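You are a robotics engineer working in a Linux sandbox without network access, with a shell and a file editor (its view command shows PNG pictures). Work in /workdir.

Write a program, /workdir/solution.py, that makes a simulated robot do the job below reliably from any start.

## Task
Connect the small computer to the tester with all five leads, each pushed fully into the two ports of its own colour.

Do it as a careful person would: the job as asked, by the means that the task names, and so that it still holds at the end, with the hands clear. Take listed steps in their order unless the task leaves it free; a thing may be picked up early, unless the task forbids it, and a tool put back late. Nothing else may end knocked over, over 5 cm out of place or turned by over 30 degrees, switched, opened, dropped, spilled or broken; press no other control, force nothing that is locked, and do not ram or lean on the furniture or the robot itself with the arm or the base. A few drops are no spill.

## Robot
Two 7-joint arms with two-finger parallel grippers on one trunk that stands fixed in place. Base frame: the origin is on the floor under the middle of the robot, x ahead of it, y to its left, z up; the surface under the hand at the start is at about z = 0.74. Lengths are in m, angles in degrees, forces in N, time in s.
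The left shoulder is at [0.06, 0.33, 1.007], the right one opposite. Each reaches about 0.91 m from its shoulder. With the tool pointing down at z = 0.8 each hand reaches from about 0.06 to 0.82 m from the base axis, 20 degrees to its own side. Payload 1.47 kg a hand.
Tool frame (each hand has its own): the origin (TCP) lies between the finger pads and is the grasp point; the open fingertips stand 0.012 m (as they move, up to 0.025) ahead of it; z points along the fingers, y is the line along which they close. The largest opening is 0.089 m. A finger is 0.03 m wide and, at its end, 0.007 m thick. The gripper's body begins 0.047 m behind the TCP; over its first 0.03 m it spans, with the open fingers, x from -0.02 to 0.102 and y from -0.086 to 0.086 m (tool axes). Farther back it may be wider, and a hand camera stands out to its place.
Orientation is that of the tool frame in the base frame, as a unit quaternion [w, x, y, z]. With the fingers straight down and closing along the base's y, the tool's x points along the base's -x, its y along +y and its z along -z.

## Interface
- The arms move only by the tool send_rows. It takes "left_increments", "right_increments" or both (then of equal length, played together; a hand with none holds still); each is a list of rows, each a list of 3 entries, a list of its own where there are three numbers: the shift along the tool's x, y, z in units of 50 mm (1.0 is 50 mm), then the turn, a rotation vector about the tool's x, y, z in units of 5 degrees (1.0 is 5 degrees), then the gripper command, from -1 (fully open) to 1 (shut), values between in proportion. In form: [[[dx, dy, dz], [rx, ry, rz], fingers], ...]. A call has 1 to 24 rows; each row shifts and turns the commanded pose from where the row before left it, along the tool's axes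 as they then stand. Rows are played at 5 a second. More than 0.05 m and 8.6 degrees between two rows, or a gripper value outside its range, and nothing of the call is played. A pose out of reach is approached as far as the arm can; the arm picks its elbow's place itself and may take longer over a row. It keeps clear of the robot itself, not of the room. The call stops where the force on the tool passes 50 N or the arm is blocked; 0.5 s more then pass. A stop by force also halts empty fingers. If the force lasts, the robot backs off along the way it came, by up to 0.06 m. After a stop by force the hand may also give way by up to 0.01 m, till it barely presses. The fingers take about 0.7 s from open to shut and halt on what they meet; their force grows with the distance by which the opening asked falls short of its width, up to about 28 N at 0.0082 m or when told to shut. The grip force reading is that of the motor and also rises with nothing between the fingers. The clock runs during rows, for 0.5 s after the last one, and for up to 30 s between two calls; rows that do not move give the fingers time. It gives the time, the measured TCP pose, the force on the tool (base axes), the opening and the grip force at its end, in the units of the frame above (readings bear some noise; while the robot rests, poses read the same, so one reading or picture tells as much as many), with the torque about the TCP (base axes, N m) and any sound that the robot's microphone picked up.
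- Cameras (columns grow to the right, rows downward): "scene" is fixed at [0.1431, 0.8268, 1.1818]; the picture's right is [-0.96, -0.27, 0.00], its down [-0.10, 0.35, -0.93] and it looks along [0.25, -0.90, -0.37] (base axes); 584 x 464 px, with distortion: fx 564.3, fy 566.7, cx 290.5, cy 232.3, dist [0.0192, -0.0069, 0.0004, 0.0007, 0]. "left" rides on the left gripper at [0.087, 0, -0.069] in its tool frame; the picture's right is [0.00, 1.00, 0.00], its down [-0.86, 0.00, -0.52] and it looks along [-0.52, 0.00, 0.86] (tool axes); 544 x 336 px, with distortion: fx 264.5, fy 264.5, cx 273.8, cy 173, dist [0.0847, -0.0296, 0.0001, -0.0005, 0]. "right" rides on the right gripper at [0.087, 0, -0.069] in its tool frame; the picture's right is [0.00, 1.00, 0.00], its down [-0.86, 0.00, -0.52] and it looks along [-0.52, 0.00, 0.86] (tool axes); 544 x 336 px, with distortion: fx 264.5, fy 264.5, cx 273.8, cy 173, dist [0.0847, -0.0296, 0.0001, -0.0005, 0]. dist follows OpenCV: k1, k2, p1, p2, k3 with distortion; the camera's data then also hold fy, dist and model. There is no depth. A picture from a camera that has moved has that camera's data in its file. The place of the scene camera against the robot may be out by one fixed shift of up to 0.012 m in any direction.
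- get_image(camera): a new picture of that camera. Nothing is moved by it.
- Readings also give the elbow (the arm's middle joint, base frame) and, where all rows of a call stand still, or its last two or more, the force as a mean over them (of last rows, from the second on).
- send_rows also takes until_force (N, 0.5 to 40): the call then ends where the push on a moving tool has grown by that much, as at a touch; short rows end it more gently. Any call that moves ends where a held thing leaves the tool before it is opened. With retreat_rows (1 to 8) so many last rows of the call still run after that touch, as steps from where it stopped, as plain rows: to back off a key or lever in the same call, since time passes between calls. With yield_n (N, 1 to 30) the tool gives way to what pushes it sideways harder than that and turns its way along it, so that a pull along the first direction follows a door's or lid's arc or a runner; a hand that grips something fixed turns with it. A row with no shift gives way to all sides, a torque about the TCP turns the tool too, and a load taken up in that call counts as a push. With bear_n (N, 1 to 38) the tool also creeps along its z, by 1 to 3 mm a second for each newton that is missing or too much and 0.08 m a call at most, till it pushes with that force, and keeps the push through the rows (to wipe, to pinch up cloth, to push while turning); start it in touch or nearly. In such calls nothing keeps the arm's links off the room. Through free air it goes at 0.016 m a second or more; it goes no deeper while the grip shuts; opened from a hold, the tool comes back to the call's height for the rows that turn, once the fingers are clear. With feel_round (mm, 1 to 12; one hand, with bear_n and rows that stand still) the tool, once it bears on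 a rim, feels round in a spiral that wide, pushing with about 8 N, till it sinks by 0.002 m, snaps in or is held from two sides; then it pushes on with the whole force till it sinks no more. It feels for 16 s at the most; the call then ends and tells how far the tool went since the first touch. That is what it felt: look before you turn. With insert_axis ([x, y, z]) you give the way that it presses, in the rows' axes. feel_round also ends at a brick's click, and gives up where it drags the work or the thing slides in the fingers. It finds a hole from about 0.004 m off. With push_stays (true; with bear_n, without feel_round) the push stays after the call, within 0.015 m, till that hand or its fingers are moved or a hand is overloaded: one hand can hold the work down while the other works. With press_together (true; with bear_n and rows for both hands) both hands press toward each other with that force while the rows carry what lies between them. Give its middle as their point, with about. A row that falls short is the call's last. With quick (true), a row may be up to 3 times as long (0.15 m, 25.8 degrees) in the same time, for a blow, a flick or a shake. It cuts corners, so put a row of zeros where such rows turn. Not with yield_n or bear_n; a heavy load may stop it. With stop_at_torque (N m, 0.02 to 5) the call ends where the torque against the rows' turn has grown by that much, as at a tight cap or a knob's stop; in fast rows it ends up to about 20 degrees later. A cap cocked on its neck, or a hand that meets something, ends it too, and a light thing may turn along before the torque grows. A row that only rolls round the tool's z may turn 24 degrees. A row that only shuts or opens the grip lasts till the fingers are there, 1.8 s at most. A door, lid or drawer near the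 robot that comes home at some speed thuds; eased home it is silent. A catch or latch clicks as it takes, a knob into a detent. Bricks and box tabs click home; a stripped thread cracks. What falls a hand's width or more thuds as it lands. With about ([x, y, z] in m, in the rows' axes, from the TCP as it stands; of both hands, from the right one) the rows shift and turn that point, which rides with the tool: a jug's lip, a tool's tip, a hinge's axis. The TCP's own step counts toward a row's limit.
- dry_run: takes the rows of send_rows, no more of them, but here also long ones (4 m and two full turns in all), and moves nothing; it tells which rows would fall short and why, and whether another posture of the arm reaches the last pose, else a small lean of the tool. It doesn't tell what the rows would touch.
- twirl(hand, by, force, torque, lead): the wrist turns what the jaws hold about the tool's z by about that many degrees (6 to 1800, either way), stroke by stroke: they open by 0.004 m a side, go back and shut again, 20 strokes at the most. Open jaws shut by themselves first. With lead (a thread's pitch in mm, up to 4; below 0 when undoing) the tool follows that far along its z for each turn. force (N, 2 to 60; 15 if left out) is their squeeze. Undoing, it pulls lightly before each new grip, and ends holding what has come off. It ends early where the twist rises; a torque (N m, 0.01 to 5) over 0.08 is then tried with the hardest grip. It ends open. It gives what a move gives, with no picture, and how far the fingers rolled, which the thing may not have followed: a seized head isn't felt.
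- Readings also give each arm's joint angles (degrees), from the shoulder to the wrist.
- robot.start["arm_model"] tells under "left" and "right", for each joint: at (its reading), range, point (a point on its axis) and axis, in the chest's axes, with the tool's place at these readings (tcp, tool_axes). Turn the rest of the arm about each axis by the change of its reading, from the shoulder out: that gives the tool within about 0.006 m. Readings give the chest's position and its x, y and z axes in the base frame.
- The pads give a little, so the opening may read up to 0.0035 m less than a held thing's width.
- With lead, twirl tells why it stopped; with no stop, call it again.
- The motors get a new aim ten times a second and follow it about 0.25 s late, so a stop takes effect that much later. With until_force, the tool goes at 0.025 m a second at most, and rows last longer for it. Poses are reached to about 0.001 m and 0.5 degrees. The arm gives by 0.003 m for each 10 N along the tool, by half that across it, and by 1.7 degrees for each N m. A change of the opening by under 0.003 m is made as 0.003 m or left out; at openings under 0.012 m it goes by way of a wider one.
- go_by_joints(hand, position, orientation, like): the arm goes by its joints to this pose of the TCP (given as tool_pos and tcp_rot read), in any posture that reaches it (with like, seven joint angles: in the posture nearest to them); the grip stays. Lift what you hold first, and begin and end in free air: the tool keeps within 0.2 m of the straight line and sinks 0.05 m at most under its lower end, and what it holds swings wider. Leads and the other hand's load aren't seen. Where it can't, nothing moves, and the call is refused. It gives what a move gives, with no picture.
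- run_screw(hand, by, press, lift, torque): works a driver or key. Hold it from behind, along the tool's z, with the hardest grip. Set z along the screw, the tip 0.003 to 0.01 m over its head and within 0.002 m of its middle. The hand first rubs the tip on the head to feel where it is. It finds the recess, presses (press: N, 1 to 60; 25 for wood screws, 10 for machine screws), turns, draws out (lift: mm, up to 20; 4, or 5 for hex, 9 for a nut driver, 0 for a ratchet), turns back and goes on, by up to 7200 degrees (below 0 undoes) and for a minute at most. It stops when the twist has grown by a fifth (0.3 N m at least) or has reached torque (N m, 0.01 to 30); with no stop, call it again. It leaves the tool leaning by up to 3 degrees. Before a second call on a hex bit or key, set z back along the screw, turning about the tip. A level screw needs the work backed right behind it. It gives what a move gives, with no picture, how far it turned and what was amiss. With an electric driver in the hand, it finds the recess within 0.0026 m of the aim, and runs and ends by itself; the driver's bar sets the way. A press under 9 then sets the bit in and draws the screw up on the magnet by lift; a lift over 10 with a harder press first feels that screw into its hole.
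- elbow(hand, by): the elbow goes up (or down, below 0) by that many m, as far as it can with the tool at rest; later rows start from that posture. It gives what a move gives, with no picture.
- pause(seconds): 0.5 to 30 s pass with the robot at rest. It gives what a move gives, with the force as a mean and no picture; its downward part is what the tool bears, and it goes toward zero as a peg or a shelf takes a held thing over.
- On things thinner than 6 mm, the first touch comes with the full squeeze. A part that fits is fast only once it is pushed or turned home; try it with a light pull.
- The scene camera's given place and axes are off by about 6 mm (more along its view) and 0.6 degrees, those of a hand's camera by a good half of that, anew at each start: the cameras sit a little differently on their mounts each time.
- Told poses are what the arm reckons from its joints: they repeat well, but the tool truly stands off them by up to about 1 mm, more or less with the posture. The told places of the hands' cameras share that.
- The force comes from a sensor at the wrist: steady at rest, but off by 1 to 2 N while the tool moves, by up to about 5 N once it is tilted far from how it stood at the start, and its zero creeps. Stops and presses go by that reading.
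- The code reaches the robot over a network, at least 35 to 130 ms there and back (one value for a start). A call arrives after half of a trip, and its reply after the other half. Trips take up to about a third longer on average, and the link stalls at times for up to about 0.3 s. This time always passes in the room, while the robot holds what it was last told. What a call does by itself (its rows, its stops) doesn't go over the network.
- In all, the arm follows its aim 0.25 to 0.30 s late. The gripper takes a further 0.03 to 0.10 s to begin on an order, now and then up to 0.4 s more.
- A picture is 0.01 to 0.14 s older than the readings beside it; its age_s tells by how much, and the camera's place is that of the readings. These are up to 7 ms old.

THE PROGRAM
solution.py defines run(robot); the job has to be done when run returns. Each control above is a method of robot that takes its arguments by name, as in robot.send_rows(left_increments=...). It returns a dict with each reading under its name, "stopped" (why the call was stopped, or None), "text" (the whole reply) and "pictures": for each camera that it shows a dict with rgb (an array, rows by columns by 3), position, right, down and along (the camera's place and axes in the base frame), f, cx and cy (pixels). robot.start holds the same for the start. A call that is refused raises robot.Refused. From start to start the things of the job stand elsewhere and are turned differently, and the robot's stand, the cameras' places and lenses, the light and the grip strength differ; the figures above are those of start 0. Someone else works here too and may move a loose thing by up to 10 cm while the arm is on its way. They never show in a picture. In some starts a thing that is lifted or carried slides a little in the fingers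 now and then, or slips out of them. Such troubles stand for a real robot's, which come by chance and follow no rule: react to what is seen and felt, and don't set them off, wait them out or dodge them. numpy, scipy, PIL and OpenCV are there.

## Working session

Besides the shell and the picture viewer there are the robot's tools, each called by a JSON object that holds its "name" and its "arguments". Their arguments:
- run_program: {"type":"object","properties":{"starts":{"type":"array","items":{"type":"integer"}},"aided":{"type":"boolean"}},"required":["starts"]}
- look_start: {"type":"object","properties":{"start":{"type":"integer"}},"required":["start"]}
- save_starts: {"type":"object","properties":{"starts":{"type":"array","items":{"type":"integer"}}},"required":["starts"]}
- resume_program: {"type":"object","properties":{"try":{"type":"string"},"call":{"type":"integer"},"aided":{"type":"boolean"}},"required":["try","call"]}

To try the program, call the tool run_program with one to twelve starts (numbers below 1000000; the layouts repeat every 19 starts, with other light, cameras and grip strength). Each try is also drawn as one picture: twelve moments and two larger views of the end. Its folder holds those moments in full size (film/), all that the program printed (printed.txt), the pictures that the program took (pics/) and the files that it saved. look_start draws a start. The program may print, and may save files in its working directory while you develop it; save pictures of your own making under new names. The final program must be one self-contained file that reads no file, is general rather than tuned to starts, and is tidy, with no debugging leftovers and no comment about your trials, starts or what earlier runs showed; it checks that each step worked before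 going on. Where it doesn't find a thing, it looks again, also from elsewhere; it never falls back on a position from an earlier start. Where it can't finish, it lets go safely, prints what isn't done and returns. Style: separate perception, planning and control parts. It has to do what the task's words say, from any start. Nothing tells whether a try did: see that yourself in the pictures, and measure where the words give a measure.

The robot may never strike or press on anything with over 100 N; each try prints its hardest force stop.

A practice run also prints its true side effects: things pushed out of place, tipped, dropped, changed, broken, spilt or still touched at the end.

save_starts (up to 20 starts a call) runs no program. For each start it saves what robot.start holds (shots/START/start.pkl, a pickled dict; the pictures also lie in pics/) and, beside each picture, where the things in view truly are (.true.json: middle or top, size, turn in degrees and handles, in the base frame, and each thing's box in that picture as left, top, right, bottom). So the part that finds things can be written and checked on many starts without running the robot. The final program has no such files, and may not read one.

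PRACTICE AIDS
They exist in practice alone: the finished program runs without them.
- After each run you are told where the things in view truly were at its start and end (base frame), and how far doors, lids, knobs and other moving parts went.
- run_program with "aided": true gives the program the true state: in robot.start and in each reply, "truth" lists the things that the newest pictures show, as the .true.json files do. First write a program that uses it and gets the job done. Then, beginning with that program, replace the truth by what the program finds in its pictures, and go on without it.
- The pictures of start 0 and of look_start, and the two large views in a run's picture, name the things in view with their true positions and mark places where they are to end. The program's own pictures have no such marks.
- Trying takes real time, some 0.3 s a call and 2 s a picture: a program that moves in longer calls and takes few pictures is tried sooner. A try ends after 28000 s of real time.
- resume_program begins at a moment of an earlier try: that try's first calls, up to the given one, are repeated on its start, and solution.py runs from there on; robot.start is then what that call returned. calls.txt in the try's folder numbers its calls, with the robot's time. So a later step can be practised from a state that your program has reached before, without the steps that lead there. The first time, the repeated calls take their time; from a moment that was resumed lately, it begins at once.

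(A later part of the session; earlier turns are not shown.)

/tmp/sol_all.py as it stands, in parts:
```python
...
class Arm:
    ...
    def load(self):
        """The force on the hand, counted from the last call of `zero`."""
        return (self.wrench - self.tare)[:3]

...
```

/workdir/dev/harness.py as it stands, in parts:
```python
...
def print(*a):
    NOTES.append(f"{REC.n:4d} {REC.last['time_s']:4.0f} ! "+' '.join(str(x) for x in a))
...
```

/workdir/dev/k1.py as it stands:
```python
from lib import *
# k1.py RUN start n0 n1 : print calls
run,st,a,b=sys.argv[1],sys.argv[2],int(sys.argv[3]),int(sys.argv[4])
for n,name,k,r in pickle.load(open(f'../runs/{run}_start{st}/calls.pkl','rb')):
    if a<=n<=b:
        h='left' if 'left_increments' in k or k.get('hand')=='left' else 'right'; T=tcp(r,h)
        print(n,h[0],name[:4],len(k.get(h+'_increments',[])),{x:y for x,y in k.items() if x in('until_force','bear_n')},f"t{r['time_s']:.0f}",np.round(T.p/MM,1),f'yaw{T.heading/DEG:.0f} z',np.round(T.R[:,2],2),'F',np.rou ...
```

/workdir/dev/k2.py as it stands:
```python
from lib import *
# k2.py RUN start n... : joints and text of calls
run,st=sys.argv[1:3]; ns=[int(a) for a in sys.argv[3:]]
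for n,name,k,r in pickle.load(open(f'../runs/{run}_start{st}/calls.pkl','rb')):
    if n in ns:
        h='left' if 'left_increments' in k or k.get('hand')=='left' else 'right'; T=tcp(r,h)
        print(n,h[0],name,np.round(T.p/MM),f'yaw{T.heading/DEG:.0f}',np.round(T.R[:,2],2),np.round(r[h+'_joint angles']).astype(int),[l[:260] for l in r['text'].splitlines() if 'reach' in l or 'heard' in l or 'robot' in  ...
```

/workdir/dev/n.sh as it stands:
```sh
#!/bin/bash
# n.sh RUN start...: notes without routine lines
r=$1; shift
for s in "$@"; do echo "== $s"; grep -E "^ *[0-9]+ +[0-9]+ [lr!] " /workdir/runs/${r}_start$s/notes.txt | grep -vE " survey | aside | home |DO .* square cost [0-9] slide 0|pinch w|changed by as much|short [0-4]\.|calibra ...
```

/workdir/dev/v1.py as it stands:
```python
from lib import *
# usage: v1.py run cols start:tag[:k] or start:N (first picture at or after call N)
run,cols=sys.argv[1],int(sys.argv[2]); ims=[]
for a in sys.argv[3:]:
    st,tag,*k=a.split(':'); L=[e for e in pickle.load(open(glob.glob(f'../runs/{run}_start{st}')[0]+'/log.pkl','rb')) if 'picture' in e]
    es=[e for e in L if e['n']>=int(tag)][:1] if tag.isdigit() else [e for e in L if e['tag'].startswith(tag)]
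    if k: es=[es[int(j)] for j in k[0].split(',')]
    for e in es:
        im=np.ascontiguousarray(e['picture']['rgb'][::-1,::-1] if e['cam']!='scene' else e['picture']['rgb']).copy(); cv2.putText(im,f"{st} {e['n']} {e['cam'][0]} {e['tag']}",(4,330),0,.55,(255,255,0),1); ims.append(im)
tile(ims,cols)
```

{"name": "run_program", "arguments": {"starts": [40,41,43,45,47,50,52,54,61,63,70,74]}}

```text
start 40: the program ran to its end; ended at 953 s after 590 calls; force stops 0; side effects: none; picture: runs/025_start40/film.png
truly, at the start (base frame, m): white keyboard lead middle [0.248, -0.119, 0.742]; white keyboard plug middle [0.236, 0.141, 0.745], turned 3.0 degrees; white keyboard plug middle [0.26, -0.378, 0.745], turned -177.0 degrees; blue video lead middle [0.321, -0.107, 0.742]; blue video plug middle [0.322, 0.141, 0.745], turned 0.0 degrees; blue video plug middle [0.321, -0.354, 0.745], turned 180.0 degrees; red power lead middle [0.41, 0.011, 0.744]; red power plug middle [0.385, 0.264, 0.746], turned 10.0 degrees; red power plug middle [0.411, -0.236, 0.746], turned -164.0 degrees; yellow network lead middle [0.411, -0.068, 0.743]; yellow network plug middle [0.41, 0.179, 0.748], turned -3.0 degrees; yellow network plug middle [0.393, -0.314, 0.747], turned 171.0 degrees; green sound lead middle [0.433, -0.082, 0.742]; green sound plug middle [0.443, 0.18, 0.745], turned -2.0 degrees; green sound plug middle [0.425, -0.344, 0.745], turned 178.0 degrees; small computer middle [0.564, 0.087, 0.779], turned -90.0 degrees
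truly, at the end (base frame, m): white keyboard lead middle [0.346, -0.108, 0.759]; white keyboard plug middle [0.469, -0.001, 0.78], turned -89.0 degrees; white keyboard plug middle [0.473, -0.241, 0.78], turned -95.0 degrees; blue video lead middle [0.372, 0.006, 0.758]; blue video plug middle [0.466, 0.171, 0.78], turned -89.0 degrees; blue video plug middle [0.477, -0.156, 0.78], turned -92.0 degrees; red power lead middle [0.374, -0.019, 0.762]; red power plug middle [0.466, 0.128, 0.78], turned -89.0 degrees; red power plug middle [0.479, -0.113, 0.78], turned -92.0 degrees; yellow network lead middle [0.373, -0.041, 0.761]; yellow network plug middle [0.469, 0.085, 0.78], turned -89.0 degrees; yellow network plug middle [0.478, -0.199, 0.78], turned -92.0 degrees; green sound lead middle [0.385, -0.093, 0.757]; green sound plug middle [0.47, 0.042, 0.78], turned -89.0 degrees; green sound plug middle [0.475, -0.285, 0.78], turned -47.0 degrees; new board middle [0.375, 0.485, 0.759], turned -90.0 degrees
4 setbacks;  590  953 ! All five leads are connected.

start 41: the program ran to its end; ended at 675 s after 402 calls; force stops 0; side effects: none; picture: runs/025_start41/film.png
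truly, at the start (base frame, m): white keyboard lead middle [0.296, -0.154, 0.742]; white keyboard plug middle [0.263, 0.1, 0.745], turned 7.0 degrees; white keyboard plug middle [0.323, -0.409, 0.745], turned -173.0 degrees; blue video lead middle [0.286, -0.07, 0.743]; blue video plug middle [0.321, 0.172, 0.745], turned -8.0 degrees; blue video plug middle [0.248, -0.313, 0.745], turned 169.0 degrees; red power lead middle [0.3, 0.022, 0.745]; red power plug middle [0.274, 0.275, 0.746], turned 8.0 degrees; red power plug middle [0.287, -0.231, 0.746], turned 179.0 degrees; yellow network lead middle [0.443, 0.058, 0.743]; yellow network plug middle [0.495, 0.301, 0.747], turned -11.0 degrees; yellow network plug middle [0.366, -0.178, 0.747], turned 156.0 degrees; green sound lead middle [0.402, -0.015, 0.743]; green sound plug middle [0.403, 0.248, 0.745], turned 1.0 degrees; green sound plug middle [0.414, -0.276, 0.745], turned -180.0 degrees; small computer middle [0.576, 0.07, 0.779], turned -92.0 degrees
truly, at the end (base frame, m): white keyboard lead middle [0.359, -0.138, 0.757]; white keyboard plug middle [0.474, -0.012, 0.78], turned -92.0 degrees; white keyboard plug middle [0.491, -0.266, 0.78], turned -90.0 degrees; blue video lead middle [0.389, -0.014, 0.757]; blue video plug middle [0.48, 0.159, 0.78], turned -92.0 degrees; blue video plug middle [0.492, -0.18, 0.78], turned -91.0 degrees; red power lead middle [0.379, -0.026, 0.756]; red power plug middle [0.479, 0.116, 0.78], turned -91.0 degrees; red power plug middle [0.492, -0.137, 0.78], turned -91.0 degrees; yellow network lead middle [0.402, -0.042, 0.758]; yellow network plug middle [0.479, 0.073, 0.78], turned -92.0 degrees; yellow network plug middle [0.493, -0.222, 0.78], turned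 89.0 degrees; green sound lead middle [0.402, -0.114, 0.756]; green sound plug middle [0.478, 0.03, 0.78], turned -92.0 degrees; green sound plug middle [0.493, -0.309, 0.78], turned 26.0 degrees; new board middle [0.375, 0.485, 0.759], turned -90.0 degrees
1 setbacks;  402  675 ! All five leads are connected.

start 43: the program ran to its end; ended at 748 s after 445 calls; force stops 0; side effects: none; picture: runs/025_start43/film.png
truly, at the start (base frame, m): white keyboard lead middle [0.325, -0.136, 0.742]; white keyboard plug middle [0.305, 0.123, 0.745], turned 4.0 degrees; white keyboard plug middle [0.343, -0.395, 0.745], turned -176.0 degrees; blue video lead middle [0.294, 0.022, 0.742]; blue video plug middle [0.306, 0.269, 0.745], turned -3.0 degrees; blue video plug middle [0.282, -0.225, 0.745], turned 177.0 degrees; red power lead middle [0.415, -0.104, 0.742]; red power plug middle [0.38, 0.154, 0.746], turned 8.0 degrees; red power plug middle [0.451, -0.361, 0.746], turned -172.0 degrees; yellow network lead middle [0.417, 0.018, 0.743]; yellow network plug middle [0.378, 0.264, 0.747], turned 9.0 degrees; yellow network plug middle [0.454, -0.229, 0.747], turned -175.0 degrees; green sound lead middle [0.456, -0.027, 0.742]; green sound plug middle [0.443, 0.235, 0.745], turned 3.0 degrees; green sound plug middle [0.467, -0.289, 0.745], turned 177.0 degrees; small computer middle [0.625, 0.093, 0.779], turned -82.0 degrees
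truly, at the end (base frame, m): white keyboard lead middle [0.405, -0.137, 0.758]; white keyboard plug middle [0.539, -0.006, 0.78], turned -82.0 degrees; white keyboard plug middle [0.521, -0.262, 0.78], turned -91.0 degrees; blue video lead middle [0.42, -0.009, 0.761]; blue video plug middle [0.515, 0.164, 0.78], turned -82.0 degrees; blue video plug middle [0.522, -0.175, 0.78], turned -91.0 degrees; red power lead middle [0.41, -0.039, 0.757]; red power plug middle [0.521, 0.121, 0.78], turned -82.0 degrees; red power plug middle [0.523, -0.133, 0.78], turned -91.0 degrees; yellow network lead middle [0.421, -0.062, 0.755]; yellow network plug middle [0.529, 0.079, 0.78], turned -82.0 degrees; yellow network plug middle [0.524, -0.219, 0.78], turned -91.0 degrees; green sound lead middle [0.431, -0.121, 0.756]; green sound plug middle [0.535, 0.037, 0.78], turned -82.0 degrees; green sound plug middle [0.523, -0.304, 0.78], turned -91.0 degrees; new board middle [0.425, 0.485, 0.759], turned -90.0 degrees
1 setbacks;  445  748 ! All five leads are connected.

start 45: the program ran to its end; ended at 1995 s after 1101 calls; force stops 0; side effects: none; picture: runs/025_start45/film.png
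truly, at the start (base frame, m): white keyboard lead middle [0.354, 0.006, 0.742]; white keyboard plug middle [0.372, 0.264, 0.745], turned -4.0 degrees; white keyboard plug middle [0.335, -0.253, 0.745], turned 176.0 degrees; blue video lead middle [0.476, -0.064, 0.744]; blue video plug middle [0.479, 0.168, 0.745], turned -24.0 degrees; blue video plug middle [0.512, -0.304, 0.745], turned -177.0 degrees; red power lead middle [0.446, -0.135, 0.744]; red power plug middle [0.506, 0.106, 0.746], turned -31.0 degrees; red power plug middle [0.424, -0.391, 0.746], turned 169.0 degrees; yellow network lead middle [0.436, 0.029, 0.743]; yellow network plug middle [0.454, 0.278, 0.747], turned 0.0 degrees; yellow network plug middle [0.426, -0.221, 0.747], turned 174.0 degrees; green sound lead middle [0.425, 0.057, 0.744]; green sound plug middle [0.41, 0.306, 0.745], turned 5.0 degrees; green sound plug middle [0.494, -0.152, 0.746], turned -120.0 degrees; tester middle [0.64, -0.215, 0.8], turned -90.0 degrees
truly, at the end (base frame, m): white keyboard lead middle [0.416, -0.133, 0.753]; white keyboard plug middle [0.537, -0.02, 0.779], turned -92.0 degrees; white keyboard plug middle [0.54, -0.257, 0.779], turned -93.0 degrees; blue video lead middle [0.463, -0.013, 0.753]; blue video plug middle [0.541, 0.152, 0.78], turned -92.0 degrees; blue video plug middle [0.54, -0.172, 0.78], turned -88.0 degrees; red power lead middle [0.439, -0.048, 0.767]; red power plug middle [0.54, 0.11, 0.78], turned 87.0 degrees; red power plug middle [0.541, -0.129, 0.78], turned 68.0 degrees; yellow network lead middle [0.438, -0.055, 0.76]; yellow network plug middle [0.541, 0.066, 0.78], turned -91.0 degrees; yellow network plug middle [0.543, -0.215, 0.78], turned -91.0 degrees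; green sound lead middle [0.44, -0.127, 0.756]; green sound plug middle [0.539, 0.023, 0.78], turned -92.0 degrees; green sound plug middle [0.543, -0.301, 0.78], turned -90.0 degrees; new board middle [0.425, 0.485, 0.759], turned -90.0 degrees
25 setbacks; 1100 1995 !    ~~~~~~~~~~~~~^^^^^^ |   File "solution.py", line 1380, in fly_near |     self.travel(*((waypoint, 0.22) for waypoint in way_over(self.aim, pose))) |     ~~~~~~~~~~~^^^^^^^^^^^^^^^^^^^^^

start 47: the program ran to its end; ended at 730 s after 432 calls; force stops 0; side effects: none; picture: runs/025_start47/film.png
truly, at the start (base frame, m): white keyboard lead middle [0.308, -0.061, 0.742]; white keyboard plug middle [0.326, 0.198, 0.745], turned -4.0 degrees; white keyboard plug middle [0.289, -0.32, 0.745], turned 176.0 degrees; blue video lead middle [0.338, -0.164, 0.742]; blue video plug middle [0.354, 0.083, 0.745], turned -4.0 degrees; blue video plug middle [0.323, -0.411, 0.745], turned 176.0 degrees; red power lead middle [0.41, -0.05, 0.742]; red power plug middle [0.424, 0.21, 0.746], turned -3.0 degrees; red power plug middle [0.399, -0.31, 0.746], turned 177.0 degrees; yellow network lead middle [0.435, -0.169, 0.743]; yellow network plug middle [0.421, 0.08, 0.747], turned 3.0 degrees; yellow network plug middle [0.445, -0.418, 0.747], turned -177.0 degrees; green sound lead middle [0.491, -0.109, 0.742]; green sound plug middle [0.469, 0.152, 0.745], turned 5.0 degrees; green sound plug middle [0.515, -0.37, 0.745], turned -175.0 degrees; tester middle [0.635, -0.258, 0.8], turned -88.0 degrees
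truly, at the end (base frame, m): white keyboard lead middle [0.416, -0.172, 0.758]; white keyboard plug middle [0.541, -0.061, 0.78], turned -90.0 degrees; white keyboard plug middle [0.538, -0.305, 0.78], turned -88.0 degrees; blue video lead middle [0.446, -0.057, 0.759]; blue video plug middle [0.541, 0.111, 0.78], turned -90.0 degrees; blue video plug middle [0.534, -0.219, 0.78], turned -88.0 degrees; red power lead middle [0.437, -0.06, 0.757]; red power plug middle [0.541, 0.068, 0.78], turned -90.0 degrees; red power plug middle [0.533, -0.176, 0.78], turned -87.0 degrees; yellow network lead middle [0.438, -0.135, 0.757]; yellow network plug middle [0.543, 0.025, 0.78], turned -90.0 degrees; yellow network plug middle [0.538, -0.262, 0.78], turned -88.0 degrees; green sound lead middle [0.446, -0.169, 0.754]; green sound plug middle [0.543, -0.018, 0.78], turned -91.0 degrees; green sound plug middle [0.542, -0.348, 0.78], turned -88.0 degrees; new board middle [0.425, 0.435, 0.759], turned -90.0 degrees
0 setbacks;  432  730 ! All five leads are connected.

start 50: the program ran to its end; ended at 847 s after 496 calls; force stops 0; side effects: none; picture: runs/025_start50/film.png
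truly, at the start (base frame, m): white keyboard lead middle [0.392, -0.246, 0.743]; white keyboard plug middle [0.314, 0.002, 0.745], turned 18.0 degrees; white keyboard plug middle [0.456, -0.497, 0.745], turned -167.0 degrees; blue video lead middle [0.354, -0.104, 0.742]; blue video plug middle [0.371, 0.143, 0.745], turned -3.0 degrees; blue video plug middle [0.339, -0.352, 0.745], turned 176.0 degrees; red power lead middle [0.459, -0.181, 0.742]; red power plug middle [0.464, 0.078, 0.746], turned -1.0 degrees; red power plug middle [0.455, -0.441, 0.746], turned 179.0 degrees; yellow network lead middle [0.538, -0.051, 0.743]; yellow network plug middle [0.58, 0.195, 0.747], turned -8.0 degrees; yellow network plug middle [0.509, -0.297, 0.747], turned 179.0 degrees; green sound lead middle [0.53, -0.226, 0.742]; green sound plug middle [0.542, 0.025, 0.745], turned -20.0 degrees; green sound plug middle [0.524, -0.485, 0.745], turned 177.0 degrees; tester middle [0.668, -0.331, 0.8], turned -95.0 degrees
truly, at the end (base frame, m): white keyboard lead middle [0.442, -0.246, 0.757]; white keyboard plug middle [0.574, -0.127, 0.78], turned -86.0 degrees; white keyboard plug middle [0.565, -0.365, 0.78], turned -95.0 degrees; blue video lead middle [0.463, -0.115, 0.761]; blue video plug middle [0.561, 0.044, 0.78], turned -85.0 degrees; blue video plug middle [0.571, -0.279, 0.78], turned -97.0 degrees; red power lead middle [0.467, -0.157, 0.757]; red power plug middle [0.565, 0.002, 0.78], turned -86.0 degrees; red power plug middle [0.576, -0.237, 0.78], turned -94.0 degrees; yellow network lead middle [0.463, -0.168, 0.756]; yellow network plug middle [0.569, -0.041, 0.78], turned -86.0 degrees; yellow network plug middle [0.571, -0.322, 0.78], turned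 -95.0 degrees; green sound lead middle [0.476, -0.233, 0.755]; green sound plug middle [0.573, -0.084, 0.78], turned -86.0 degrees; green sound plug middle [0.564, -0.408, 0.78], turned -96.0 degrees; new board middle [0.475, 0.385, 0.759], turned -90.0 degrees
1 setbacks;  496  847 ! All five leads are connected.

start 52: the program ran to its end; ended at 711 s after 408 calls; force stops 0; side effects: none; picture: runs/025_start52/film.png
truly, at the start (base frame, m): white keyboard lead middle [0.283, -0.024, 0.743]; white keyboard plug middle [0.308, 0.23, 0.745], turned -2.0 degrees; white keyboard plug middle [0.283, -0.281, 0.745], turned -176.0 degrees; blue video lead middle [0.293, -0.086, 0.744]; blue video plug middle [0.262, 0.156, 0.746], turned 9.0 degrees; blue video plug middle [0.312, -0.33, 0.745], turned 180.0 degrees; red power lead middle [0.356, -0.045, 0.742]; red power plug middle [0.363, 0.215, 0.746], turned -1.0 degrees; red power plug middle [0.351, -0.305, 0.746], turned 179.0 degrees; yellow network lead middle [0.415, 0.002, 0.743]; yellow network plug middle [0.436, 0.246, 0.747], turned -4.0 degrees; yellow network plug middle [0.389, -0.235, 0.747], turned -170.0 degrees; green sound lead middle [0.405, -0.112, 0.743]; green sound plug middle [0.391, 0.149, 0.745], turned 3.0 degrees; green sound plug middle [0.413, -0.374, 0.745], turned -177.0 degrees; small computer middle [0.567, 0.005, 0.779], turned -87.0 degrees
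truly, at the end (base frame, m): white keyboard lead middle [0.369, -0.156, 0.76]; white keyboard plug middle [0.474, -0.086, 0.78], turned -87.0 degrees; white keyboard plug middle [0.478, -0.31, 0.78], turned -91.0 degrees; blue video lead middle [0.366, -0.081, 0.763]; blue video plug middle [0.463, 0.085, 0.78], turned -86.0 degrees; blue video plug middle [0.479, -0.224, 0.78], turned -90.0 degrees; red power lead middle [0.373, -0.074, 0.757]; red power plug middle [0.466, 0.043, 0.78], turned -87.0 degrees; red power plug middle [0.479, -0.181, 0.78], turned -90.0 degrees; yellow network lead middle [0.379, -0.105, 0.758]; yellow network plug middle [0.47, 0.0, 0.78], turned -86.0 degrees; yellow network plug middle [0.48, -0.267, 0.78], turned 89.0 degrees; green sound lead middle [0.394, -0.161, 0.756]; green sound plug middle [0.473, -0.043, 0.78], turned -87.0 degrees; green sound plug middle [0.48, -0.353, 0.78], turned -153.0 degrees; new board middle [0.375, 0.435, 0.759], turned -90.0 degrees
0 setbacks;  408  711 ! All five leads are connected.

start 54: the program ran to its end; ended at 594 s after 370 calls; force stops 0; side effects: none; picture: runs/025_start54/film.png
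truly, at the start (base frame, m): white keyboard lead middle [0.278, -0.143, 0.742]; white keyboard plug middle [0.268, 0.116, 0.745], turned 2.0 degrees; white keyboard plug middle [0.287, -0.402, 0.745], turned -178.0 degrees; blue video lead middle [0.347, 0.001, 0.743]; blue video plug middle [0.373, 0.248, 0.745], turned -4.0 degrees; blue video plug middle [0.314, -0.244, 0.745], turned 173.0 degrees; red power lead middle [0.342, -0.029, 0.742]; red power plug middle [0.314, 0.225, 0.746], turned 8.0 degrees; red power plug middle [0.369, -0.284, 0.746], turned -175.0 degrees; yellow network lead middle [0.406, -0.094, 0.744]; yellow network plug middle [0.428, 0.148, 0.747], turned -19.0 degrees; yellow network plug middle [0.411, -0.341, 0.747], turned 179.0 degrees; green sound lead middle [0.411, -0.02, 0.743]; green sound plug middle [0.414, 0.24, 0.745], turned -1.0 degrees; green sound plug middle [0.409, -0.28, 0.75], turned -176.0 degrees; tester middle [0.577, -0.216, 0.8], turned -89.0 degrees
truly, at the end (base frame, m): white keyboard lead middle [0.35, -0.137, 0.758]; white keyboard plug middle [0.471, -0.012, 0.78], turned -93.0 degrees; white keyboard plug middle [0.479, -0.261, 0.78], turned -89.0 degrees; blue video lead middle [0.383, -0.002, 0.761]; blue video plug middle [0.479, 0.16, 0.78], turned -93.0 degrees; blue video plug middle [0.477, -0.175, 0.78], turned -90.0 degrees; red power lead middle [0.367, -0.026, 0.756]; red power plug middle [0.477, 0.117, 0.78], turned -93.0 degrees; red power plug middle [0.476, -0.132, 0.78], turned -88.0 degrees; yellow network lead middle [0.375, -0.087, 0.756]; yellow network plug middle [0.477, 0.074, 0.78], turned -93.0 degrees; yellow network plug middle [0.48, -0.218, 0.78], turned -89.0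 degrees; green sound lead middle [0.39, -0.11, 0.759]; green sound plug middle [0.475, 0.031, 0.78], turned -93.0 degrees; green sound plug middle [0.482, -0.304, 0.78], turned 91.0 degrees; new board middle [0.375, 0.485, 0.759], turned -90.0 degrees
0 setbacks;  370  594 ! All five leads are connected.

start 61: the program ran to its end; ended at 831 s after 487 calls; force stops 0; side effects: none; picture: runs/025_start61/film.png
truly, at the start (base frame, m): white keyboard lead middle [0.382, -0.153, 0.742]; white keyboard plug middle [0.365, 0.106, 0.745], turned 4.0 degrees; white keyboard plug middle [0.399, -0.412, 0.745], turned -176.0 degrees; blue video lead middle [0.431, 0.012, 0.742]; blue video plug middle [0.448, 0.258, 0.745], turned -4.0 degrees; blue video plug middle [0.413, -0.235, 0.745], turned 176.0 degrees; red power lead middle [0.504, -0.176, 0.744]; red power plug middle [0.554, 0.076, 0.746], turned -18.0 degrees; red power plug middle [0.495, -0.434, 0.746], turned 174.0 degrees; yellow network lead middle [0.516, -0.142, 0.743]; yellow network plug middle [0.476, 0.104, 0.747], turned 12.0 degrees; yellow network plug middle [0.579, -0.383, 0.747], turned -163.0 degrees; green sound lead middle [0.51, -0.084, 0.744]; green sound plug middle [0.54, 0.175, 0.745], turned -4.0 degrees; green sound plug middle [0.51, -0.34, 0.746], turned -164.0 degrees; tester middle [0.658, -0.2, 0.8], turned -92.0 degrees
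truly, at the end (base frame, m): white keyboard lead middle [0.443, -0.105, 0.757]; white keyboard plug middle [0.578, 0.011, 0.78], turned -86.0 degrees; white keyboard plug middle [0.557, -0.239, 0.78], turned -92.0 degrees; blue video lead middle [0.467, 0.016, 0.757]; blue video plug middle [0.566, 0.182, 0.78], turned -86.0 degrees; blue video plug middle [0.56, -0.153, 0.78], turned -92.0 degrees; red power lead middle [0.486, -0.045, 0.762]; red power plug middle [0.569, 0.139, 0.78], turned 95.0 degrees; red power plug middle [0.562, -0.11, 0.78], turned 88.0 degrees; yellow network lead middle [0.481, -0.09, 0.76]; yellow network plug middle [0.574, 0.096, 0.78], turned -83.0 degrees; yellow network plug middle [0.561, -0.196, 0.78], turned -91.0 degrees; green sound lead middle [0.475, -0.088, 0.756]; green sound plug middle [0.577, 0.054, 0.78], turned -87.0 degrees; green sound plug middle [0.558, -0.282, 0.78], turned -92.0 degrees; new board middle [0.475, 0.485, 0.759], turned -90.0 degrees
1 setbacks;  487  831 ! All five leads are connected.

start 63: the program ran to its end; ended at 1486 s after 1100 calls; force stops 0; side effects: none; picture: runs/025_start63/film.png
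truly, at the start (base frame, m): white keyboard lead middle [0.282, -0.002, 0.742]; white keyboard plug middle [0.291, 0.257, 0.745], turned -2.0 degrees; white keyboard plug middle [0.275, -0.261, 0.745], turned 178.0 degrees; blue video lead middle [0.238, -0.07, 0.742]; blue video plug middle [0.229, 0.176, 0.745], turned -3.0 degrees; red power lead middle [0.398, -0.135, 0.743]; red power plug middle [0.356, 0.119, 0.746], turned 9.0 degrees; red power plug middle [0.43, -0.392, 0.746], turned -173.0 degrees; yellow network lead middle [0.411, -0.059, 0.743]; yellow network plug middle [0.406, 0.185, 0.747], turned 0.0 degrees; yellow network plug middle [0.393, -0.301, 0.747], turned -177.0 degrees; green sound lead middle [0.484, 0.024, 0.742]; green sound plug middle [0.508, 0.285, 0.745], turned -5.0 degrees; green sound plug middle [0.461, -0.237, 0.745], turned 175.0 degrees; tester middle [0.579, -0.217, 0.8], turned -89.0 degrees; small computer middle [0.581, 0.065, 0.779], turned -95.0 degrees
truly, at the end (base frame, m): white keyboard lead middle [0.336, -0.073, 0.754]; white keyboard plug middle [0.489, -0.088, 0.78], turned -75.0 degrees; white keyboard plug middle [0.276, -0.254, 0.745], turned -178.0 degrees; blue video lead middle [0.29, -0.014, 0.75]; blue video plug middle [0.436, 0.076, 0.78], turned -72.0 degrees; blue video plug middle [0.25, -0.231, 0.745], turned 169.0 degrees; red power lead middle [0.337, -0.198, 0.744]; red power plug middle [0.434, -0.031, 0.746], turned -87.0 degrees; red power plug middle [0.379, -0.234, 0.746], turned -2.0 degrees; yellow network lead middle [0.34, -0.164, 0.75]; yellow network plug middle [0.465, -0.006, 0.78], turned -70.0 degrees; yellow network plug middle [0.402, -0.361, 0.747], turned -133.0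 degrees; green sound lead middle [0.401, -0.108, 0.752]; green sound plug middle [0.479, -0.046, 0.78], turned -73.0 degrees; new board middle [0.375, 0.485, 0.759], turned -90.0 degrees; pink foam pad middle [0.375, 0.485, 0.743], turned -90.0 degrees
50 setbacks; 1100 1486 !    ~~~~~~~~~~~~~^^^^^^ |   File "solution.py", line 1380, in fly_near |     self.travel(*((waypoint, 0.22) for waypoint in way_over(self.aim, pose))) |     ~~~~~~~~~~~^^^^^^^^^^^^^^^^^^^^^

start 70: the program ran to its end; ended at 751 s after 459 calls; force stops 0; side effects: none; picture: runs/025_start70/film.png
truly, at the start (base frame, m): white keyboard lead middle [0.304, 0.095, 0.742]; white keyboard plug middle [0.324, -0.164, 0.745], turned -176.0 degrees; blue video lead middle [0.396, 0.066, 0.743]; blue video plug middle [0.409, 0.313, 0.745], turned -4.0 degrees; blue video plug middle [0.397, -0.182, 0.747], turned -177.0 degrees; red power lead middle [0.381, -0.022, 0.743]; red power plug middle [0.383, 0.231, 0.746], turned -13.0 degrees; red power plug middle [0.387, -0.278, 0.746], turned -180.0 degrees; yellow network lead middle [0.506, -0.115, 0.743]; yellow network plug middle [0.475, 0.133, 0.747], turned 5.0 degrees; yellow network plug middle [0.551, -0.36, 0.747], turned -168.0 degrees; green sound lead middle [0.447, -0.031, 0.742]; green sound plug middle [0.457, 0.231, 0.745], turned -2.0 degrees; green sound plug middle [0.439, -0.293, 0.745], turned 178.0 degrees; small computer middle [0.637, 0.123, 0.779], turned -90.0 degrees; tester middle [0.617, -0.165, 0.8], turned -94.0 degrees
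truly, at the end (base frame, m): white keyboard lead middle [0.419, -0.045, 0.758]; white keyboard plug middle [0.537, 0.038, 0.78], turned -91.0 degrees; white keyboard plug middle [0.515, -0.202, 0.78], turned -94.0 degrees; blue video lead middle [0.428, 0.043, 0.759]; blue video plug middle [0.538, 0.21, 0.78], turned -90.0 degrees; blue video plug middle [0.521, -0.116, 0.78], turned -94.0 degrees; red power lead middle [0.428, 0.011, 0.756]; red power plug middle [0.538, 0.167, 0.78], turned -90.0 degrees; red power plug middle [0.524, -0.074, 0.78], turned -93.0 degrees; yellow network lead middle [0.424, -0.02, 0.758]; yellow network plug middle [0.54, 0.124, 0.78], turned -90.0 degrees; yellow network plug middle [0.52, -0.159, 0.78], turned -93.0 degrees; green sound lead middle [0.443, -0.049, 0.755]; green sound plug middle [0.54, 0.081, 0.78], turned -91.0 degrees; green sound plug middle [0.515, -0.245, 0.78], turned -94.0 degrees; new board middle [0.425, 0.535, 0.759], turned -90.0 degrees
0 setbacks;  459  751 ! All five leads are connected.

start 74: the program ran to its end; ended at 959 s after 549 calls; force stops 0; side effects: none; picture: runs/025_start74/film.png
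truly, at the start (base frame, m): white keyboard lead middle [0.395, 0.004, 0.742]; white keyboard plug middle [0.359, 0.261, 0.745], turned 8.0 degrees; white keyboard plug middle [0.43, -0.253, 0.745], turned -172.0 degrees; blue video lead middle [0.4, -0.185, 0.743]; blue video plug middle [0.408, 0.061, 0.746], turned -2.0 degrees; blue video plug middle [0.388, -0.431, 0.745], turned 177.0 degrees; red power lead middle [0.45, -0.142, 0.742]; red power plug middle [0.446, 0.117, 0.746], turned 1.0 degrees; red power plug middle [0.455, -0.402, 0.746], turned -179.0 degrees; yellow network lead middle [0.549, -0.037, 0.743]; yellow network plug middle [0.596, 0.209, 0.747], turned -5.0 degrees; yellow network plug middle [0.495, -0.28, 0.747], turned 169.0 degrees; green sound lead middle [0.559, -0.059, 0.743]; green sound plug middle [0.564, 0.202, 0.745], turned 2.0 degrees; green sound plug middle [0.55, -0.32, 0.745], turned 178.0 degrees; small computer middle [0.678, 0.003, 0.779], turned -88.0 degrees
truly, at the end (base frame, m): white keyboard lead middle [0.453, -0.169, 0.76]; white keyboard plug middle [0.583, -0.083, 0.78], turned -90.0 degrees; white keyboard plug middle [0.568, -0.309, 0.78], turned -93.0 degrees; blue video lead middle [0.47, -0.062, 0.765]; blue video plug middle [0.579, 0.088, 0.78], turned -88.0 degrees; blue video plug middle [0.572, -0.223, 0.78], turned -93.0 degrees; red power lead middle [0.454, -0.08, 0.758]; red power plug middle [0.581, 0.045, 0.78], turned -89.0 degrees; red power plug middle [0.574, -0.18, 0.78], turned -92.0 degrees; yellow network lead middle [0.485, -0.106, 0.758]; yellow network plug middle [0.583, 0.003, 0.78], turned -89.0 degrees; yellow network plug middle [0.572, -0.266, 0.78], turned -93.0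 degrees; green sound lead middle [0.486, -0.159, 0.756]; green sound plug middle [0.585, -0.04, 0.78], turned -89.0 degrees; green sound plug middle [0.569, -0.352, 0.78], turned 87.0 degrees; new board middle [0.475, 0.435, 0.759], turned -90.0 degrees
5 setbacks;  549  959 ! All five leads are connected.
```

```bash
cd /workdir/dev; cp -r ../src src_025; X="odd gaps" W=75 ./n.sh 025 63 | cut -c1-4500; X="odd gaps" W=75 ./n.sh 025 45 | cut -c1-5000
```

```text
== 63
23 l PEEL green pinch 84 [507 277];40 l bears [-19 -3 -5] [4 -0 8];42 l pulled [0 -0 -0] [-19 -3 -5] [4 -0 8];148 l red square 24 slide 18 [357 114] 98;260 ! there is no room for the hand the green lead;266 ! there is no room for the hand the green lead;315 r short 6;315 ! something is in the way the blue plug;356 r green rake 114 slide 99 [465 -193] -101;361 ! HOOKED [-0 -0 -0] [0 -0 0];363 ! HOOKED [-0 -0 -0] [0 -0 0];365 ! HOOKED [0 0 0] [0 -0 0];367 ! HOOKED [-0 0 0 ] [0 -0 0];370 ! ['heard: pop, pop, pop, thud'];384 ! the right hand does not see its panel;399 ! the right hand does not see its panel;414 ! the right hand does not see its panel;429 ! the right hand does not see its panel;444 ! the right hand does not see its panel;459 ! the right hand does not see its panel;474 ! the right hand does not see its panel;489 ! the right hand does not see its panel;504 ! the right hand does not see its panel;519 ! the right hand does not see its panel;534 ! the right hand does not see its panel;549 ! the right hand does not see its panel;564 ! the right hand does not see its panel;579 ! the right hand does not see its panel;594 ! the right hand does not see its panel;609 ! the right hand does not see its panel;624 ! the right hand does not see its panel;639 ! the right hand does not see its panel;654 ! the right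 hand does not see its panel;668 l panel moved [-20 -74 0 22];672 l PRESS yellow 2;693 l STUCK [0 -0 0 ] [-23 2 1];696 l HANGS;706 l red rake 155 slide 82 [440 -8] 31;709 l short 16;709 ! something is in the way the red plug;716 l PRESS yellow 1;735 l STUCK [-0 0 0] [-23 0 0];738 l HANGS;748 l red rake 138 slide 61 [441 -7] 32;765 l red rake 149 slide 59 [422 -17] -4;770 ! the red lead is held back;783 l TUG red 147 [309 -273] [319 -309];786 l short 5;786 ! something is in the way the red plug;802 l TUG red 128 [375 -319] [318 -308];803 ! : out of reach;821 ! the right hand does not see its panel;836 ! the right hand does not see its panel;851 ! the right hand does not see its panel;866 ! the right hand does not see its panel;881 ! the right hand does not see its panel;896 ! the right hand does not see its panel;911 ! the right hand does not see its panel;926 ! the right hand does not see its panel;941 ! the right hand does not see its panel;956 ! the right hand does not see its panel;971 ! the right hand does not see its panel;986 ! the right hand does not see its panel;1001 ! the right hand does not see its panel;1016 ! the right hand does not see its panel;1031 ! the right hand does not see its panel;1046 ! the right hand does not see its panel;1061 ! the right hand does not see its panel;1076 ! the right hand does not see its panel;1091 ! the right hand does not see its panel;1100 ! ~~~~~~~~~~~~~^^^^^^ | File "solution.py", line 1380, in fly_near | s;
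== 45
99 l red rake 85 slide 64 [502 101] 59;154 l red pinch 95 [451 126] 87;157 l short 5;157 ! something is in the way the red plug;165 l red rake 118 slide 54 [451 126] 87;176 l PRESS yellow 1;193 l STUCK [0 -0 0] [-23 1 3];210 l red pinch 132 [433 10] 99;214 ! the fingers missed the red lead;227 l red rake 143 slide 63 [430 41] 115;248 l green rake 119 slide 93 [485 56] 171;253 ! the green lead is held back;266 l green pinch 92 [519 20] -2;269 l short 13;269 ! something is in the way the green plug;283 l green rake 132 slide 67 [519 21] -2;303 l green pinch 114 [412 4] 101;324 l green rake 142 slide 47 [469 22] -28;376 l red square 13 [315 32] -157;449 r blue rake 88 slide 62 [502 -246] -73;460 r green rake 88 slide 48 [443 -198] -70;465 ! the green lead is held back;541 r green square 39 slide 48 [416 -213] -90;576 r yellow square 24 slide 18 [395 -191] -28;626 l green rake 166 slide 73 [523 48] 24;629 l short 25;629 ! something is in the way the green plug;642 l green pinch 139 [428 -173] 105;665 l green square 67 slide 54 [379 -68] 118;671 ! the fingers missed the green lead;684 l green rake 210 slide 89 [523 48] 21;687 l short 8;687 ! something is in the way the green plug;703 l green square 77 [431 -224] -70;708 l ROLLED green 2;709 ! the fingers do not hold the green plug squarely;730 l green square 159 [438 -229] -62;734 l ROLLED green 2;735 ! the fingers do not hold the green plug squarely;770 l green square 127 [415 -176] 101;774 l ROLLED green 3;775 ! the fingers do not hold the green plug squarely;791 l TUG green 227 [381 -79] [520 19];799 ! HOOKED [2 1 -2] [0 -0 0];814 l green pinch 189 [438 -226] -69;838 l green rake 221 slide 83 [467 -13] -150;851 l PRESS white 3;874 l STUCK [7 -4 1] [-19 -2 0];881 l panel moved [4 -5 0 2];891 l green rake 241 slide 37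 [444 -241] -51;915 l PEEL green pinch 262 [424 -121];918 l short 10;918 ! something is in the way the green plug;932 l PEEL green pinch 293 [422 -120];935 l short 10;935 ! something is in the way the green plug;949 l PEEL green pinch 321 [421 -122];952 l short 6;952 ! something is in the way the green plug;976 l green rake 275 slide 45 [411 -4] -132;982 ! the green lead is held back;997 l green rake 290 slide 51 [446 -246] -54;1003 ! HOOKED [0 0 -0] [0 -0 0];1005 ! HOOKED [0 0 0] [0 -0 0];1021 l green rake 320 slide 56 [449 -241] -43;1024 ! : out of reach;1036 l green pinch 289 [444 -236] -49;1063 l green square 164 slide 48 [423 -223] -100;1068 ! the fingers missed the green lead;1086 l green square 211 [425 -219] -100;1090 l ROLLED green 3;1091 ! the fingers do not hold the green plug squarely;1100 ! ~~~~~~~~~~~~~^^^^^^ | File "solution.py", line 1380, in fly_near | s;
```

```bash
cd /workdir/dev; grep -E "^ *[0-9]+ +[0-9]+ [lr!] " ../runs/025_start45/notes.txt | awk '$1>=305 && $1<=445 || $1>=600 && $1<=630' | cut -c1-130; grep "odd gaps" ../runs/025_*/notes.txt | cut -c9-110 | awk '{print $1,$2,$7,$8,$9,$10,$11,$12}' | head -40
```

```text
 307  549 l pinch w 3.2
 307  549 l aside [-72. -24.]
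 324  585 l survey 5 ['g0.6ra142', 'r1.0sq123', 'b1.1sq0']
 324  585 l DO green rake cost 142 slide 47 at [469.  22.] -28
 328  600 l short 4.4
 338  626 l survey 2 ['r1.1sq11', 'b1.1sq0']
 340  628 l DO blue square cost 0 slide 0 at [391. 155.] 106
 363  660 l home [-1.   0.3 -1.2] [-11.   1.   0.]
 374  676 l survey 2 ['r1.1sq14']
 376  680 l DO red square cost 13 slide 0 at [315.  32.] -157
 399  721 l home [ 1.   0.2 -3.2] [-14.   1.   1.]
 413  742 r survey 2 ['r1.0sq0', 'b1.1ra88', 'y1.1sq0', 'w1.0sq0', 'g1.1sq87']
 415  745 r DO red square cost 0 slide 0 at [ 444. -305.] -94
 437  779 r home [-0.4  0.   0.1] [-13.   1.   0.]
 626 1081 l survey 5 ['g0.7ra166']
 626 1081 l DO green rake cost 166 slide 73 at [523.  48.] 24
 629 1087 l short 25.6
 629 1087 ! something is in the way at the green plug
025_start40/notes.txt: 222 [ 0.5 1.5 0. inf -0.5]
025_start40/notes.txt: 224 [0.5 2. 0. inf 0. ]
025_start45/notes.txt: 172 [ inf 2. 0.5 inf -0.5]
025_start45/notes.txt: 174 [inf 2. 1. inf 0.] {'green',
025_start45/notes.txt: 234 [inf 0. inf inf -1.] {'green',
025_start45/notes.txt: 236 [ inf 1. inf inf -0.5]
025_start45/notes.txt: 847 [0. 0.5 0.5 0. 2.5] {'red',
025_start45/notes.txt: 849 [0.5 1. 1.5 0.5 3. ]
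025_start63/notes.txt: 668 [ inf 2. -0.5 -0.5 -1.
025_start63/notes.txt: 670 [inf 2.5 0. 0.5 inf] {'blue',
025_start63/notes.txt: 712 [ inf 1.5 -0.5 -0.5 -0.5]
025_start63/notes.txt: 714 [ inf 2.5 0. 0.5 -0.5]
```

```bash
cd /workdir/dev; grep -E "^ *[0-9]+ +[0-9]+ [lr!] " ../runs/025_start63/notes.txt | awk '$1>=235 && $1<=372' | cut -c1-130; python k1.py 025 63 356 372 10| cut -c1-170;  python v1.py 025 3 63:243 63:245 63:251 63:309 63:345 63:349 63:351 63:371 63:373
```

```text
 246  392 l home [ 1.  -0.5 -0.2] [-10.  -0.  -1.]
 260  413 r survey 2 ['r1.1sq5', 'b1.1sq6', 'y1.1sq1', 'w1.0sq11', 'g1.1NO']
 260  413 ! there is no room for the hand at the green lead
 266  424 r survey 2 ['r1.1sq4', 'b1.1sq6', 'y1.1sq1', 'w1.0sq13', 'g1.1NO']
 266  424 ! there is no room for the hand at the green lead
 272  435 r survey 2 ['r1.1sq4', 'b1.1sq6', 'y1.1sq1', 'w1.0sq12', 'g1.1NO']
 274  439 r DO red square cost 0 slide 0 at [ 422. -311.] -78
 278  444 r short 2.6
 296  472 r home [0.5 0.3 1.3] [-11.   0.  -1.]
 309  493 r survey 2 ['b1.1sq6', 'y1.1sq0', 'w1.0sq10', 'g1.1NO']
 311  497 r DO blue square cost 1 slide 0 at [ 251. -226.] -102
 315  502 r short 6.0
 315  502 ! something is in the way at the blue plug
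 323  520 r survey 2 ['b1.1sq61', 'y1.1sq0', 'w1.0sq11', 'g1.1NO']
 325  523 r DO yellow square cost 0 slide 0 at [ 393. -289.] -93
 343  550 r home [-2.   0.4 -0.2] [-10.  -1.  -0.]
 356  569 r survey 3 ['b1.1sq61', 'w1.0sq11', 'g0.9ra114']
 356  569 r DO green rake cost 114 slide 99 at [ 465. -193.] -101
 361  585 ! HOOKED [-0.1 -0.4 -0.8] [ 0.35 -0.15  0.81]
 363  587 ! HOOKED [-0.1 -0.1 -0.1] [ 0.35 -0.15  0.81]
 365  589 ! HOOKED [0.2 0.  0.1] [ 0.35 -0.15  0.81]
 367  591 ! HOOKED [-0.1  0.1  0. ] [ 0.35 -0.15  0.81]
 370  597 ! ['heard: pop, pop, pop, thud']
357 r send 12 {} t574 [ 418.4 -119.6  820.1] yaw-68 z [ 0.57  0.23 -0.79] F [-0.4  0.3  0.3] T [-0.05  0.   -0.02] w0.0 
358 r send 3 {} t575 [ 447.7 -108.2  780. ] yaw-68 z [ 0.57  0.23 -0.79] F [-0.3  0.3 -0.3] T [-0.03 -0.03 -0.01] w0.0 
359 r send 7 {'until_force': 4} t577 [ 458.7 -103.3  764.5] yaw-68 z [ 0.57  0.23 -0.79] F [-0.1  0.1  0.2] T [-0.02  0.02  0.02] w0.0 
360 r send 10 {'until_force': 8} t582 [ 367.8 -139.7  765. ] yaw-68 z [ 0.57  0.23 -0.79] F [0.  0.6 0.6] T [-0.04 -0.04 -0.01] w0.0 
361 r send 10 {'until_force': 6} t585 [ 349.9 -146.7  808.2] yaw-68 z [ 0.57  0.23 -0.79] F [-0.1  0.2 -0.2] T [-0.02 -0.02  0.  ] w0.0 
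362 r send 2 {'until_force': 10} t586 [ 349.7 -147.   808.1] yaw-68 z [ 0.57  0.23 -0.79] F [-0.2  0.4 -0.1] T [-0.05 -0.02 -0.02] w0.0 stopped in
363 r send 8 {'until_force': 6} t587 [ 349.8 -147.   808.2] yaw-68 z [ 0.57  0.23 -0.79] F [-0.3  0.3 -0.2] T [-0.03 -0.04 -0.01] w0.0 
364 r send 2 {'until_force': 10} t588 [ 348.5 -149.3  808.3] yaw-68 z [ 0.57  0.23 -0.79] F [-0.3  0.1 -0.2] T [ 0.   -0.03  0.01] w0.0 
365 r send 8 {'until_force': 10} t589 [ 348.5 -149.3  808.3] yaw-68 z [ 0.57  0.23 -0.79] F [-0.1  0.1 -0.1] T [-0.02  0.    0.  ] w0.0 
366 r send 2 {'until_force': 14} t590 [ 352.3 -149.5  808.3] yaw-68 z [ 0.57  0.23 -0.79] F [-0.2  0.1 -0.4] T [ 0.   -0.04  0.01] w0.0 
367 r send 8 {'until_force': 16} t591 [ 350.4 -149.8  810.1] yaw-68 z [ 0.57  0.23 -0.79] F [-0.3  0.2 -0.4] T [-0.02 -0.04  0.  ] w0.0 
368 r send 2 {'until_force': 20} t592 [ 350.4 -149.9  810.1] yaw-68 z [ 0.57  0.23 -0.79] F [ 0.   0.3 -0.3] T [-0.05  0.01  0.  ] w0.0 stopped in
369 r send 6 {} t592 [ 350.3 -149.8  810.2] yaw-68 z [ 0.57  0.23 -0.79] F [ 0.   0.3 -0.5] T [-0.04 -0.02  0.  ] w0.0 stopped in
370 r go_b 0 {} t597 [ 380.3 -419.9 1000.4] yaw-30 z [-0. -0. -1.] F [ 0.   0.3 -0.1] T [-0.04  0.01  0.02] w0.0 
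371 r send 7 {} t600 [ 459.8 -220.1  921.1] yaw1 z [-0.2  -0.01 -0.98] F [ 0.2  0.  -0.1] T [0.01 0.04 0.03] w88.9 
```

View /workdir/dev/out/m.png

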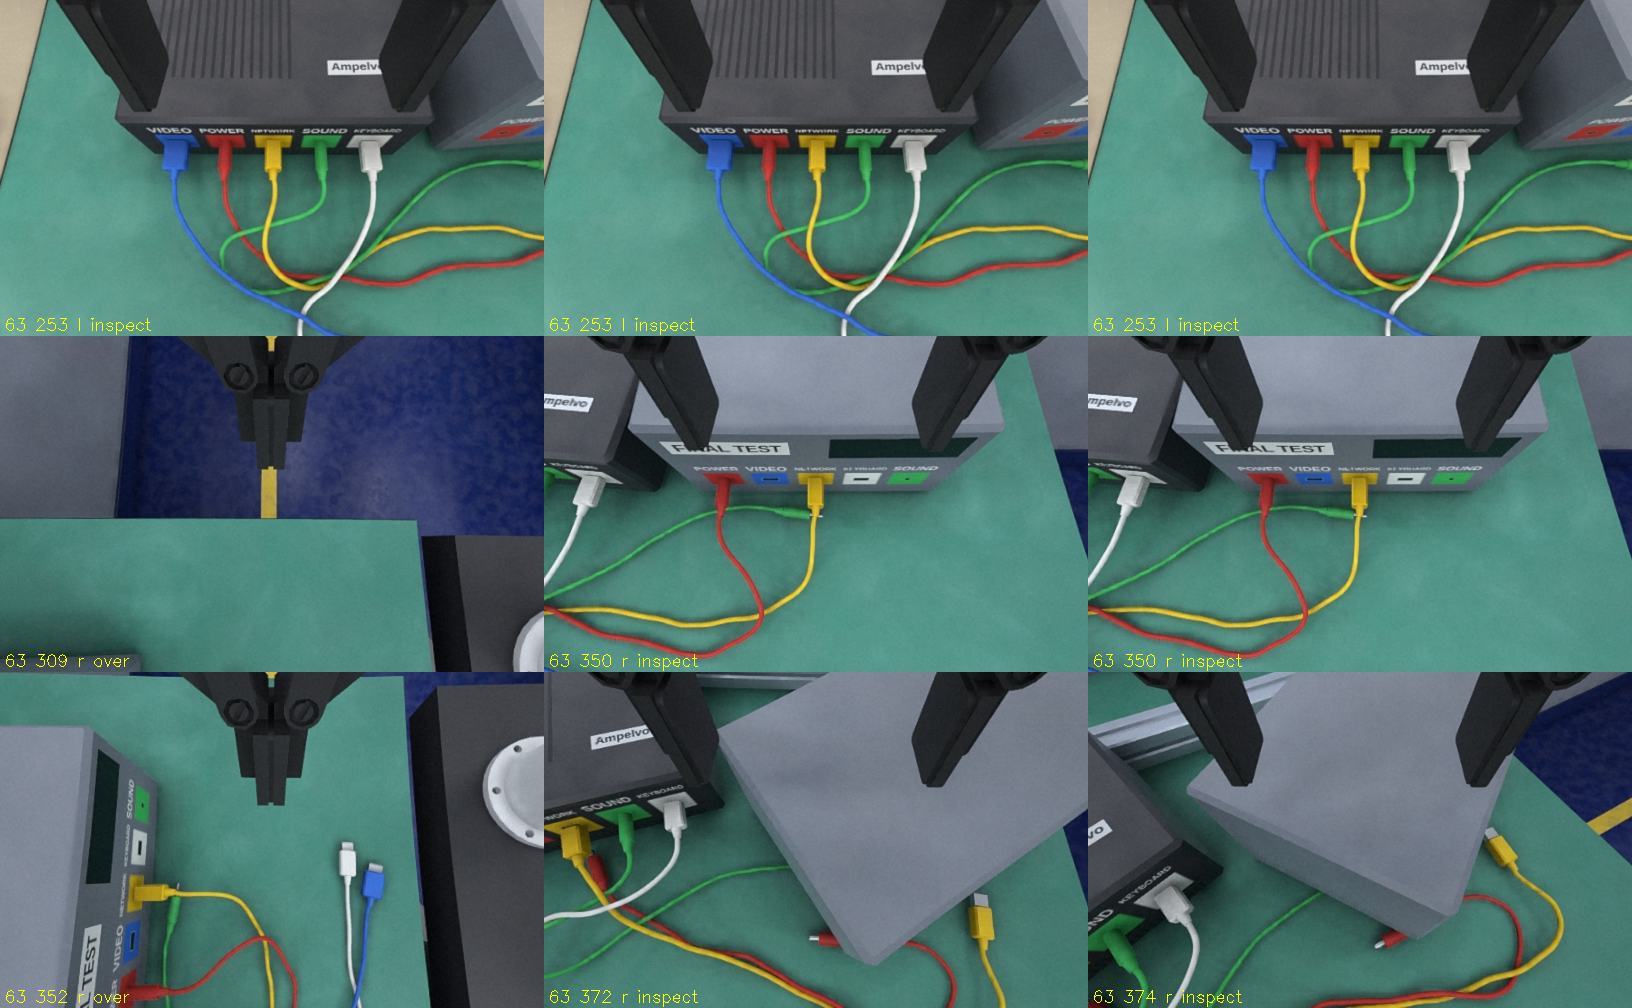

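```bash
cd /workdir/dev; python k2.py 025 63 345 349 356 357 359 360 361 362 363 367 369 370; python k1.py 025 63 362 362 300 | cut -c130-; python - <<'E'
import pickle
for n,name,k,r in pickle.load(open('/workdir/runs/025_start63/calls.pkl','rb')):
    if n in (361,362,370): print(n,[l[:400] for l in r['text'].splitlines() if not l.startswith(('left','right_t','right_f','right_w','right_g','chest'))], r['stopped'])
E
```

```text
345 r send_rows [ 464. -219.  800.] yaw1 [ 0.07 -0.   -1.  ] [  28    6  -12  143    0   28 -165] []
349 r send_rows [ 460. -219.  921.] yaw1 [-0.21  0.   -0.98] [  27    2  -13  121    4   69 -169] []
357 r send_rows [ 418. -120.  820.] yaw-68 [ 0.57  0.23 -0.79] [-81 -10 117 166   4 -28 -76] []
359 r send_rows [ 459. -103.  764.] yaw-68 [ 0.57  0.23 -0.79] [-107  -31  136  155  -15  -37  -55] []
360 r send_rows [ 368. -140.  765.] yaw-68 [ 0.57  0.23 -0.79] [-96 -27 135 172  -4 -48 -60] []
361 r send_rows [ 350. -147.  808.] yaw-68 [ 0.57  0.23 -0.79] [-116   -2  164  178   26  -38  -90] ["right hand out of reach, approached as far as the arm can: row 5 (row 5: the arm would meet the robot's body; short by 0.021 m and 0.0 degrees)"]
362 r send_rows [ 350. -147.  808.] yaw-68 [ 0.57  0.23 -0.79] [-115   -2  164  178   26  -38  -90] ["stopped in row 1 (right hand): the arm was blocked (arm near the robot's body); the commanded pose is now the measured one"]
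363 r send_rows [ 350. -147.  808.] yaw-68 [ 0.57  0.23 -0.79] [-115   -2  164  178   26  -38  -90] ["right hand out of reach, approached as far as the arm can: row 1 (row 1: the arm would meet the robot's body; short by 0.01 m and 0.0 degrees)"]
367 r send_rows [ 350. -150.  810.] yaw-68 [ 0.57  0.23 -0.79] [-115   -1  163  178   27  -37  -90] ["right hand out of reach, approached as far as the arm can: row 1 (row 1: the arm would meet the robot's body; short by 0.008 m and 0.0 degrees)"]
369 r send_rows [ 350. -150.  810.] yaw-68 [ 0.57  0.23 -0.79] [-115   -1  163  178   27  -37  -90] ["stopped in row 1 (right hand): the arm was blocked (arm near the robot's body); the commanded pose is now the measured one"]
370 r go_by_joints [ 380. -420. 1000.] yaw-30 [-0. -0. -1.] [  14  -31  -25  138  -13   72 -153] ['heard: pop, pop, pop, thud']
] w0.0 stopped in row 1 (right hand): the arm was blocked (arm near the robot's body); the commanded pose is now the measured one
361 ['time_s: 585.0', 'right_joint angles: [-115.7, -1.9, 164.2, 178.0, 26.5, -37.6, -89.5]', 'right_elbow: [0.0991, -0.282, 1.2979]', "right hand out of reach, approached as far as the arm can: row 5 (row 5: the arm would meet the robot's body; short by 0.021 m and 0.0 degrees)", "right joints allow a turn about the tool's z of: [260.0, -30.0]"] None
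362 ['time_s: 586.2', 'right_joint angles: [-115.4, -1.9, 163.9, 178.1, 26.4, -37.7, -89.5]', 'right_elbow: [0.0991, -0.282, 1.2979]', "right joints allow a turn about the tool's z of: [260.0, 0.0]", 'stops so far: 1', "stopped in row 1 (right hand): the arm was blocked (arm near the robot's body); the commanded pose is now the measured one"] stopped in row 1 (right hand): the arm was blocked (arm near the robot's body); the commanded pose is now the measured one
370 ['time_s: 596.8', 'right_joint angles: [13.9, -31.4, -24.6, 137.6, -13.2, 71.8, -153.2]', 'right_elbow: [-0.0431, -0.3782, 1.2822]', 'heard: pop, pop, pop, thud', 'stops so far: 3'] None
```

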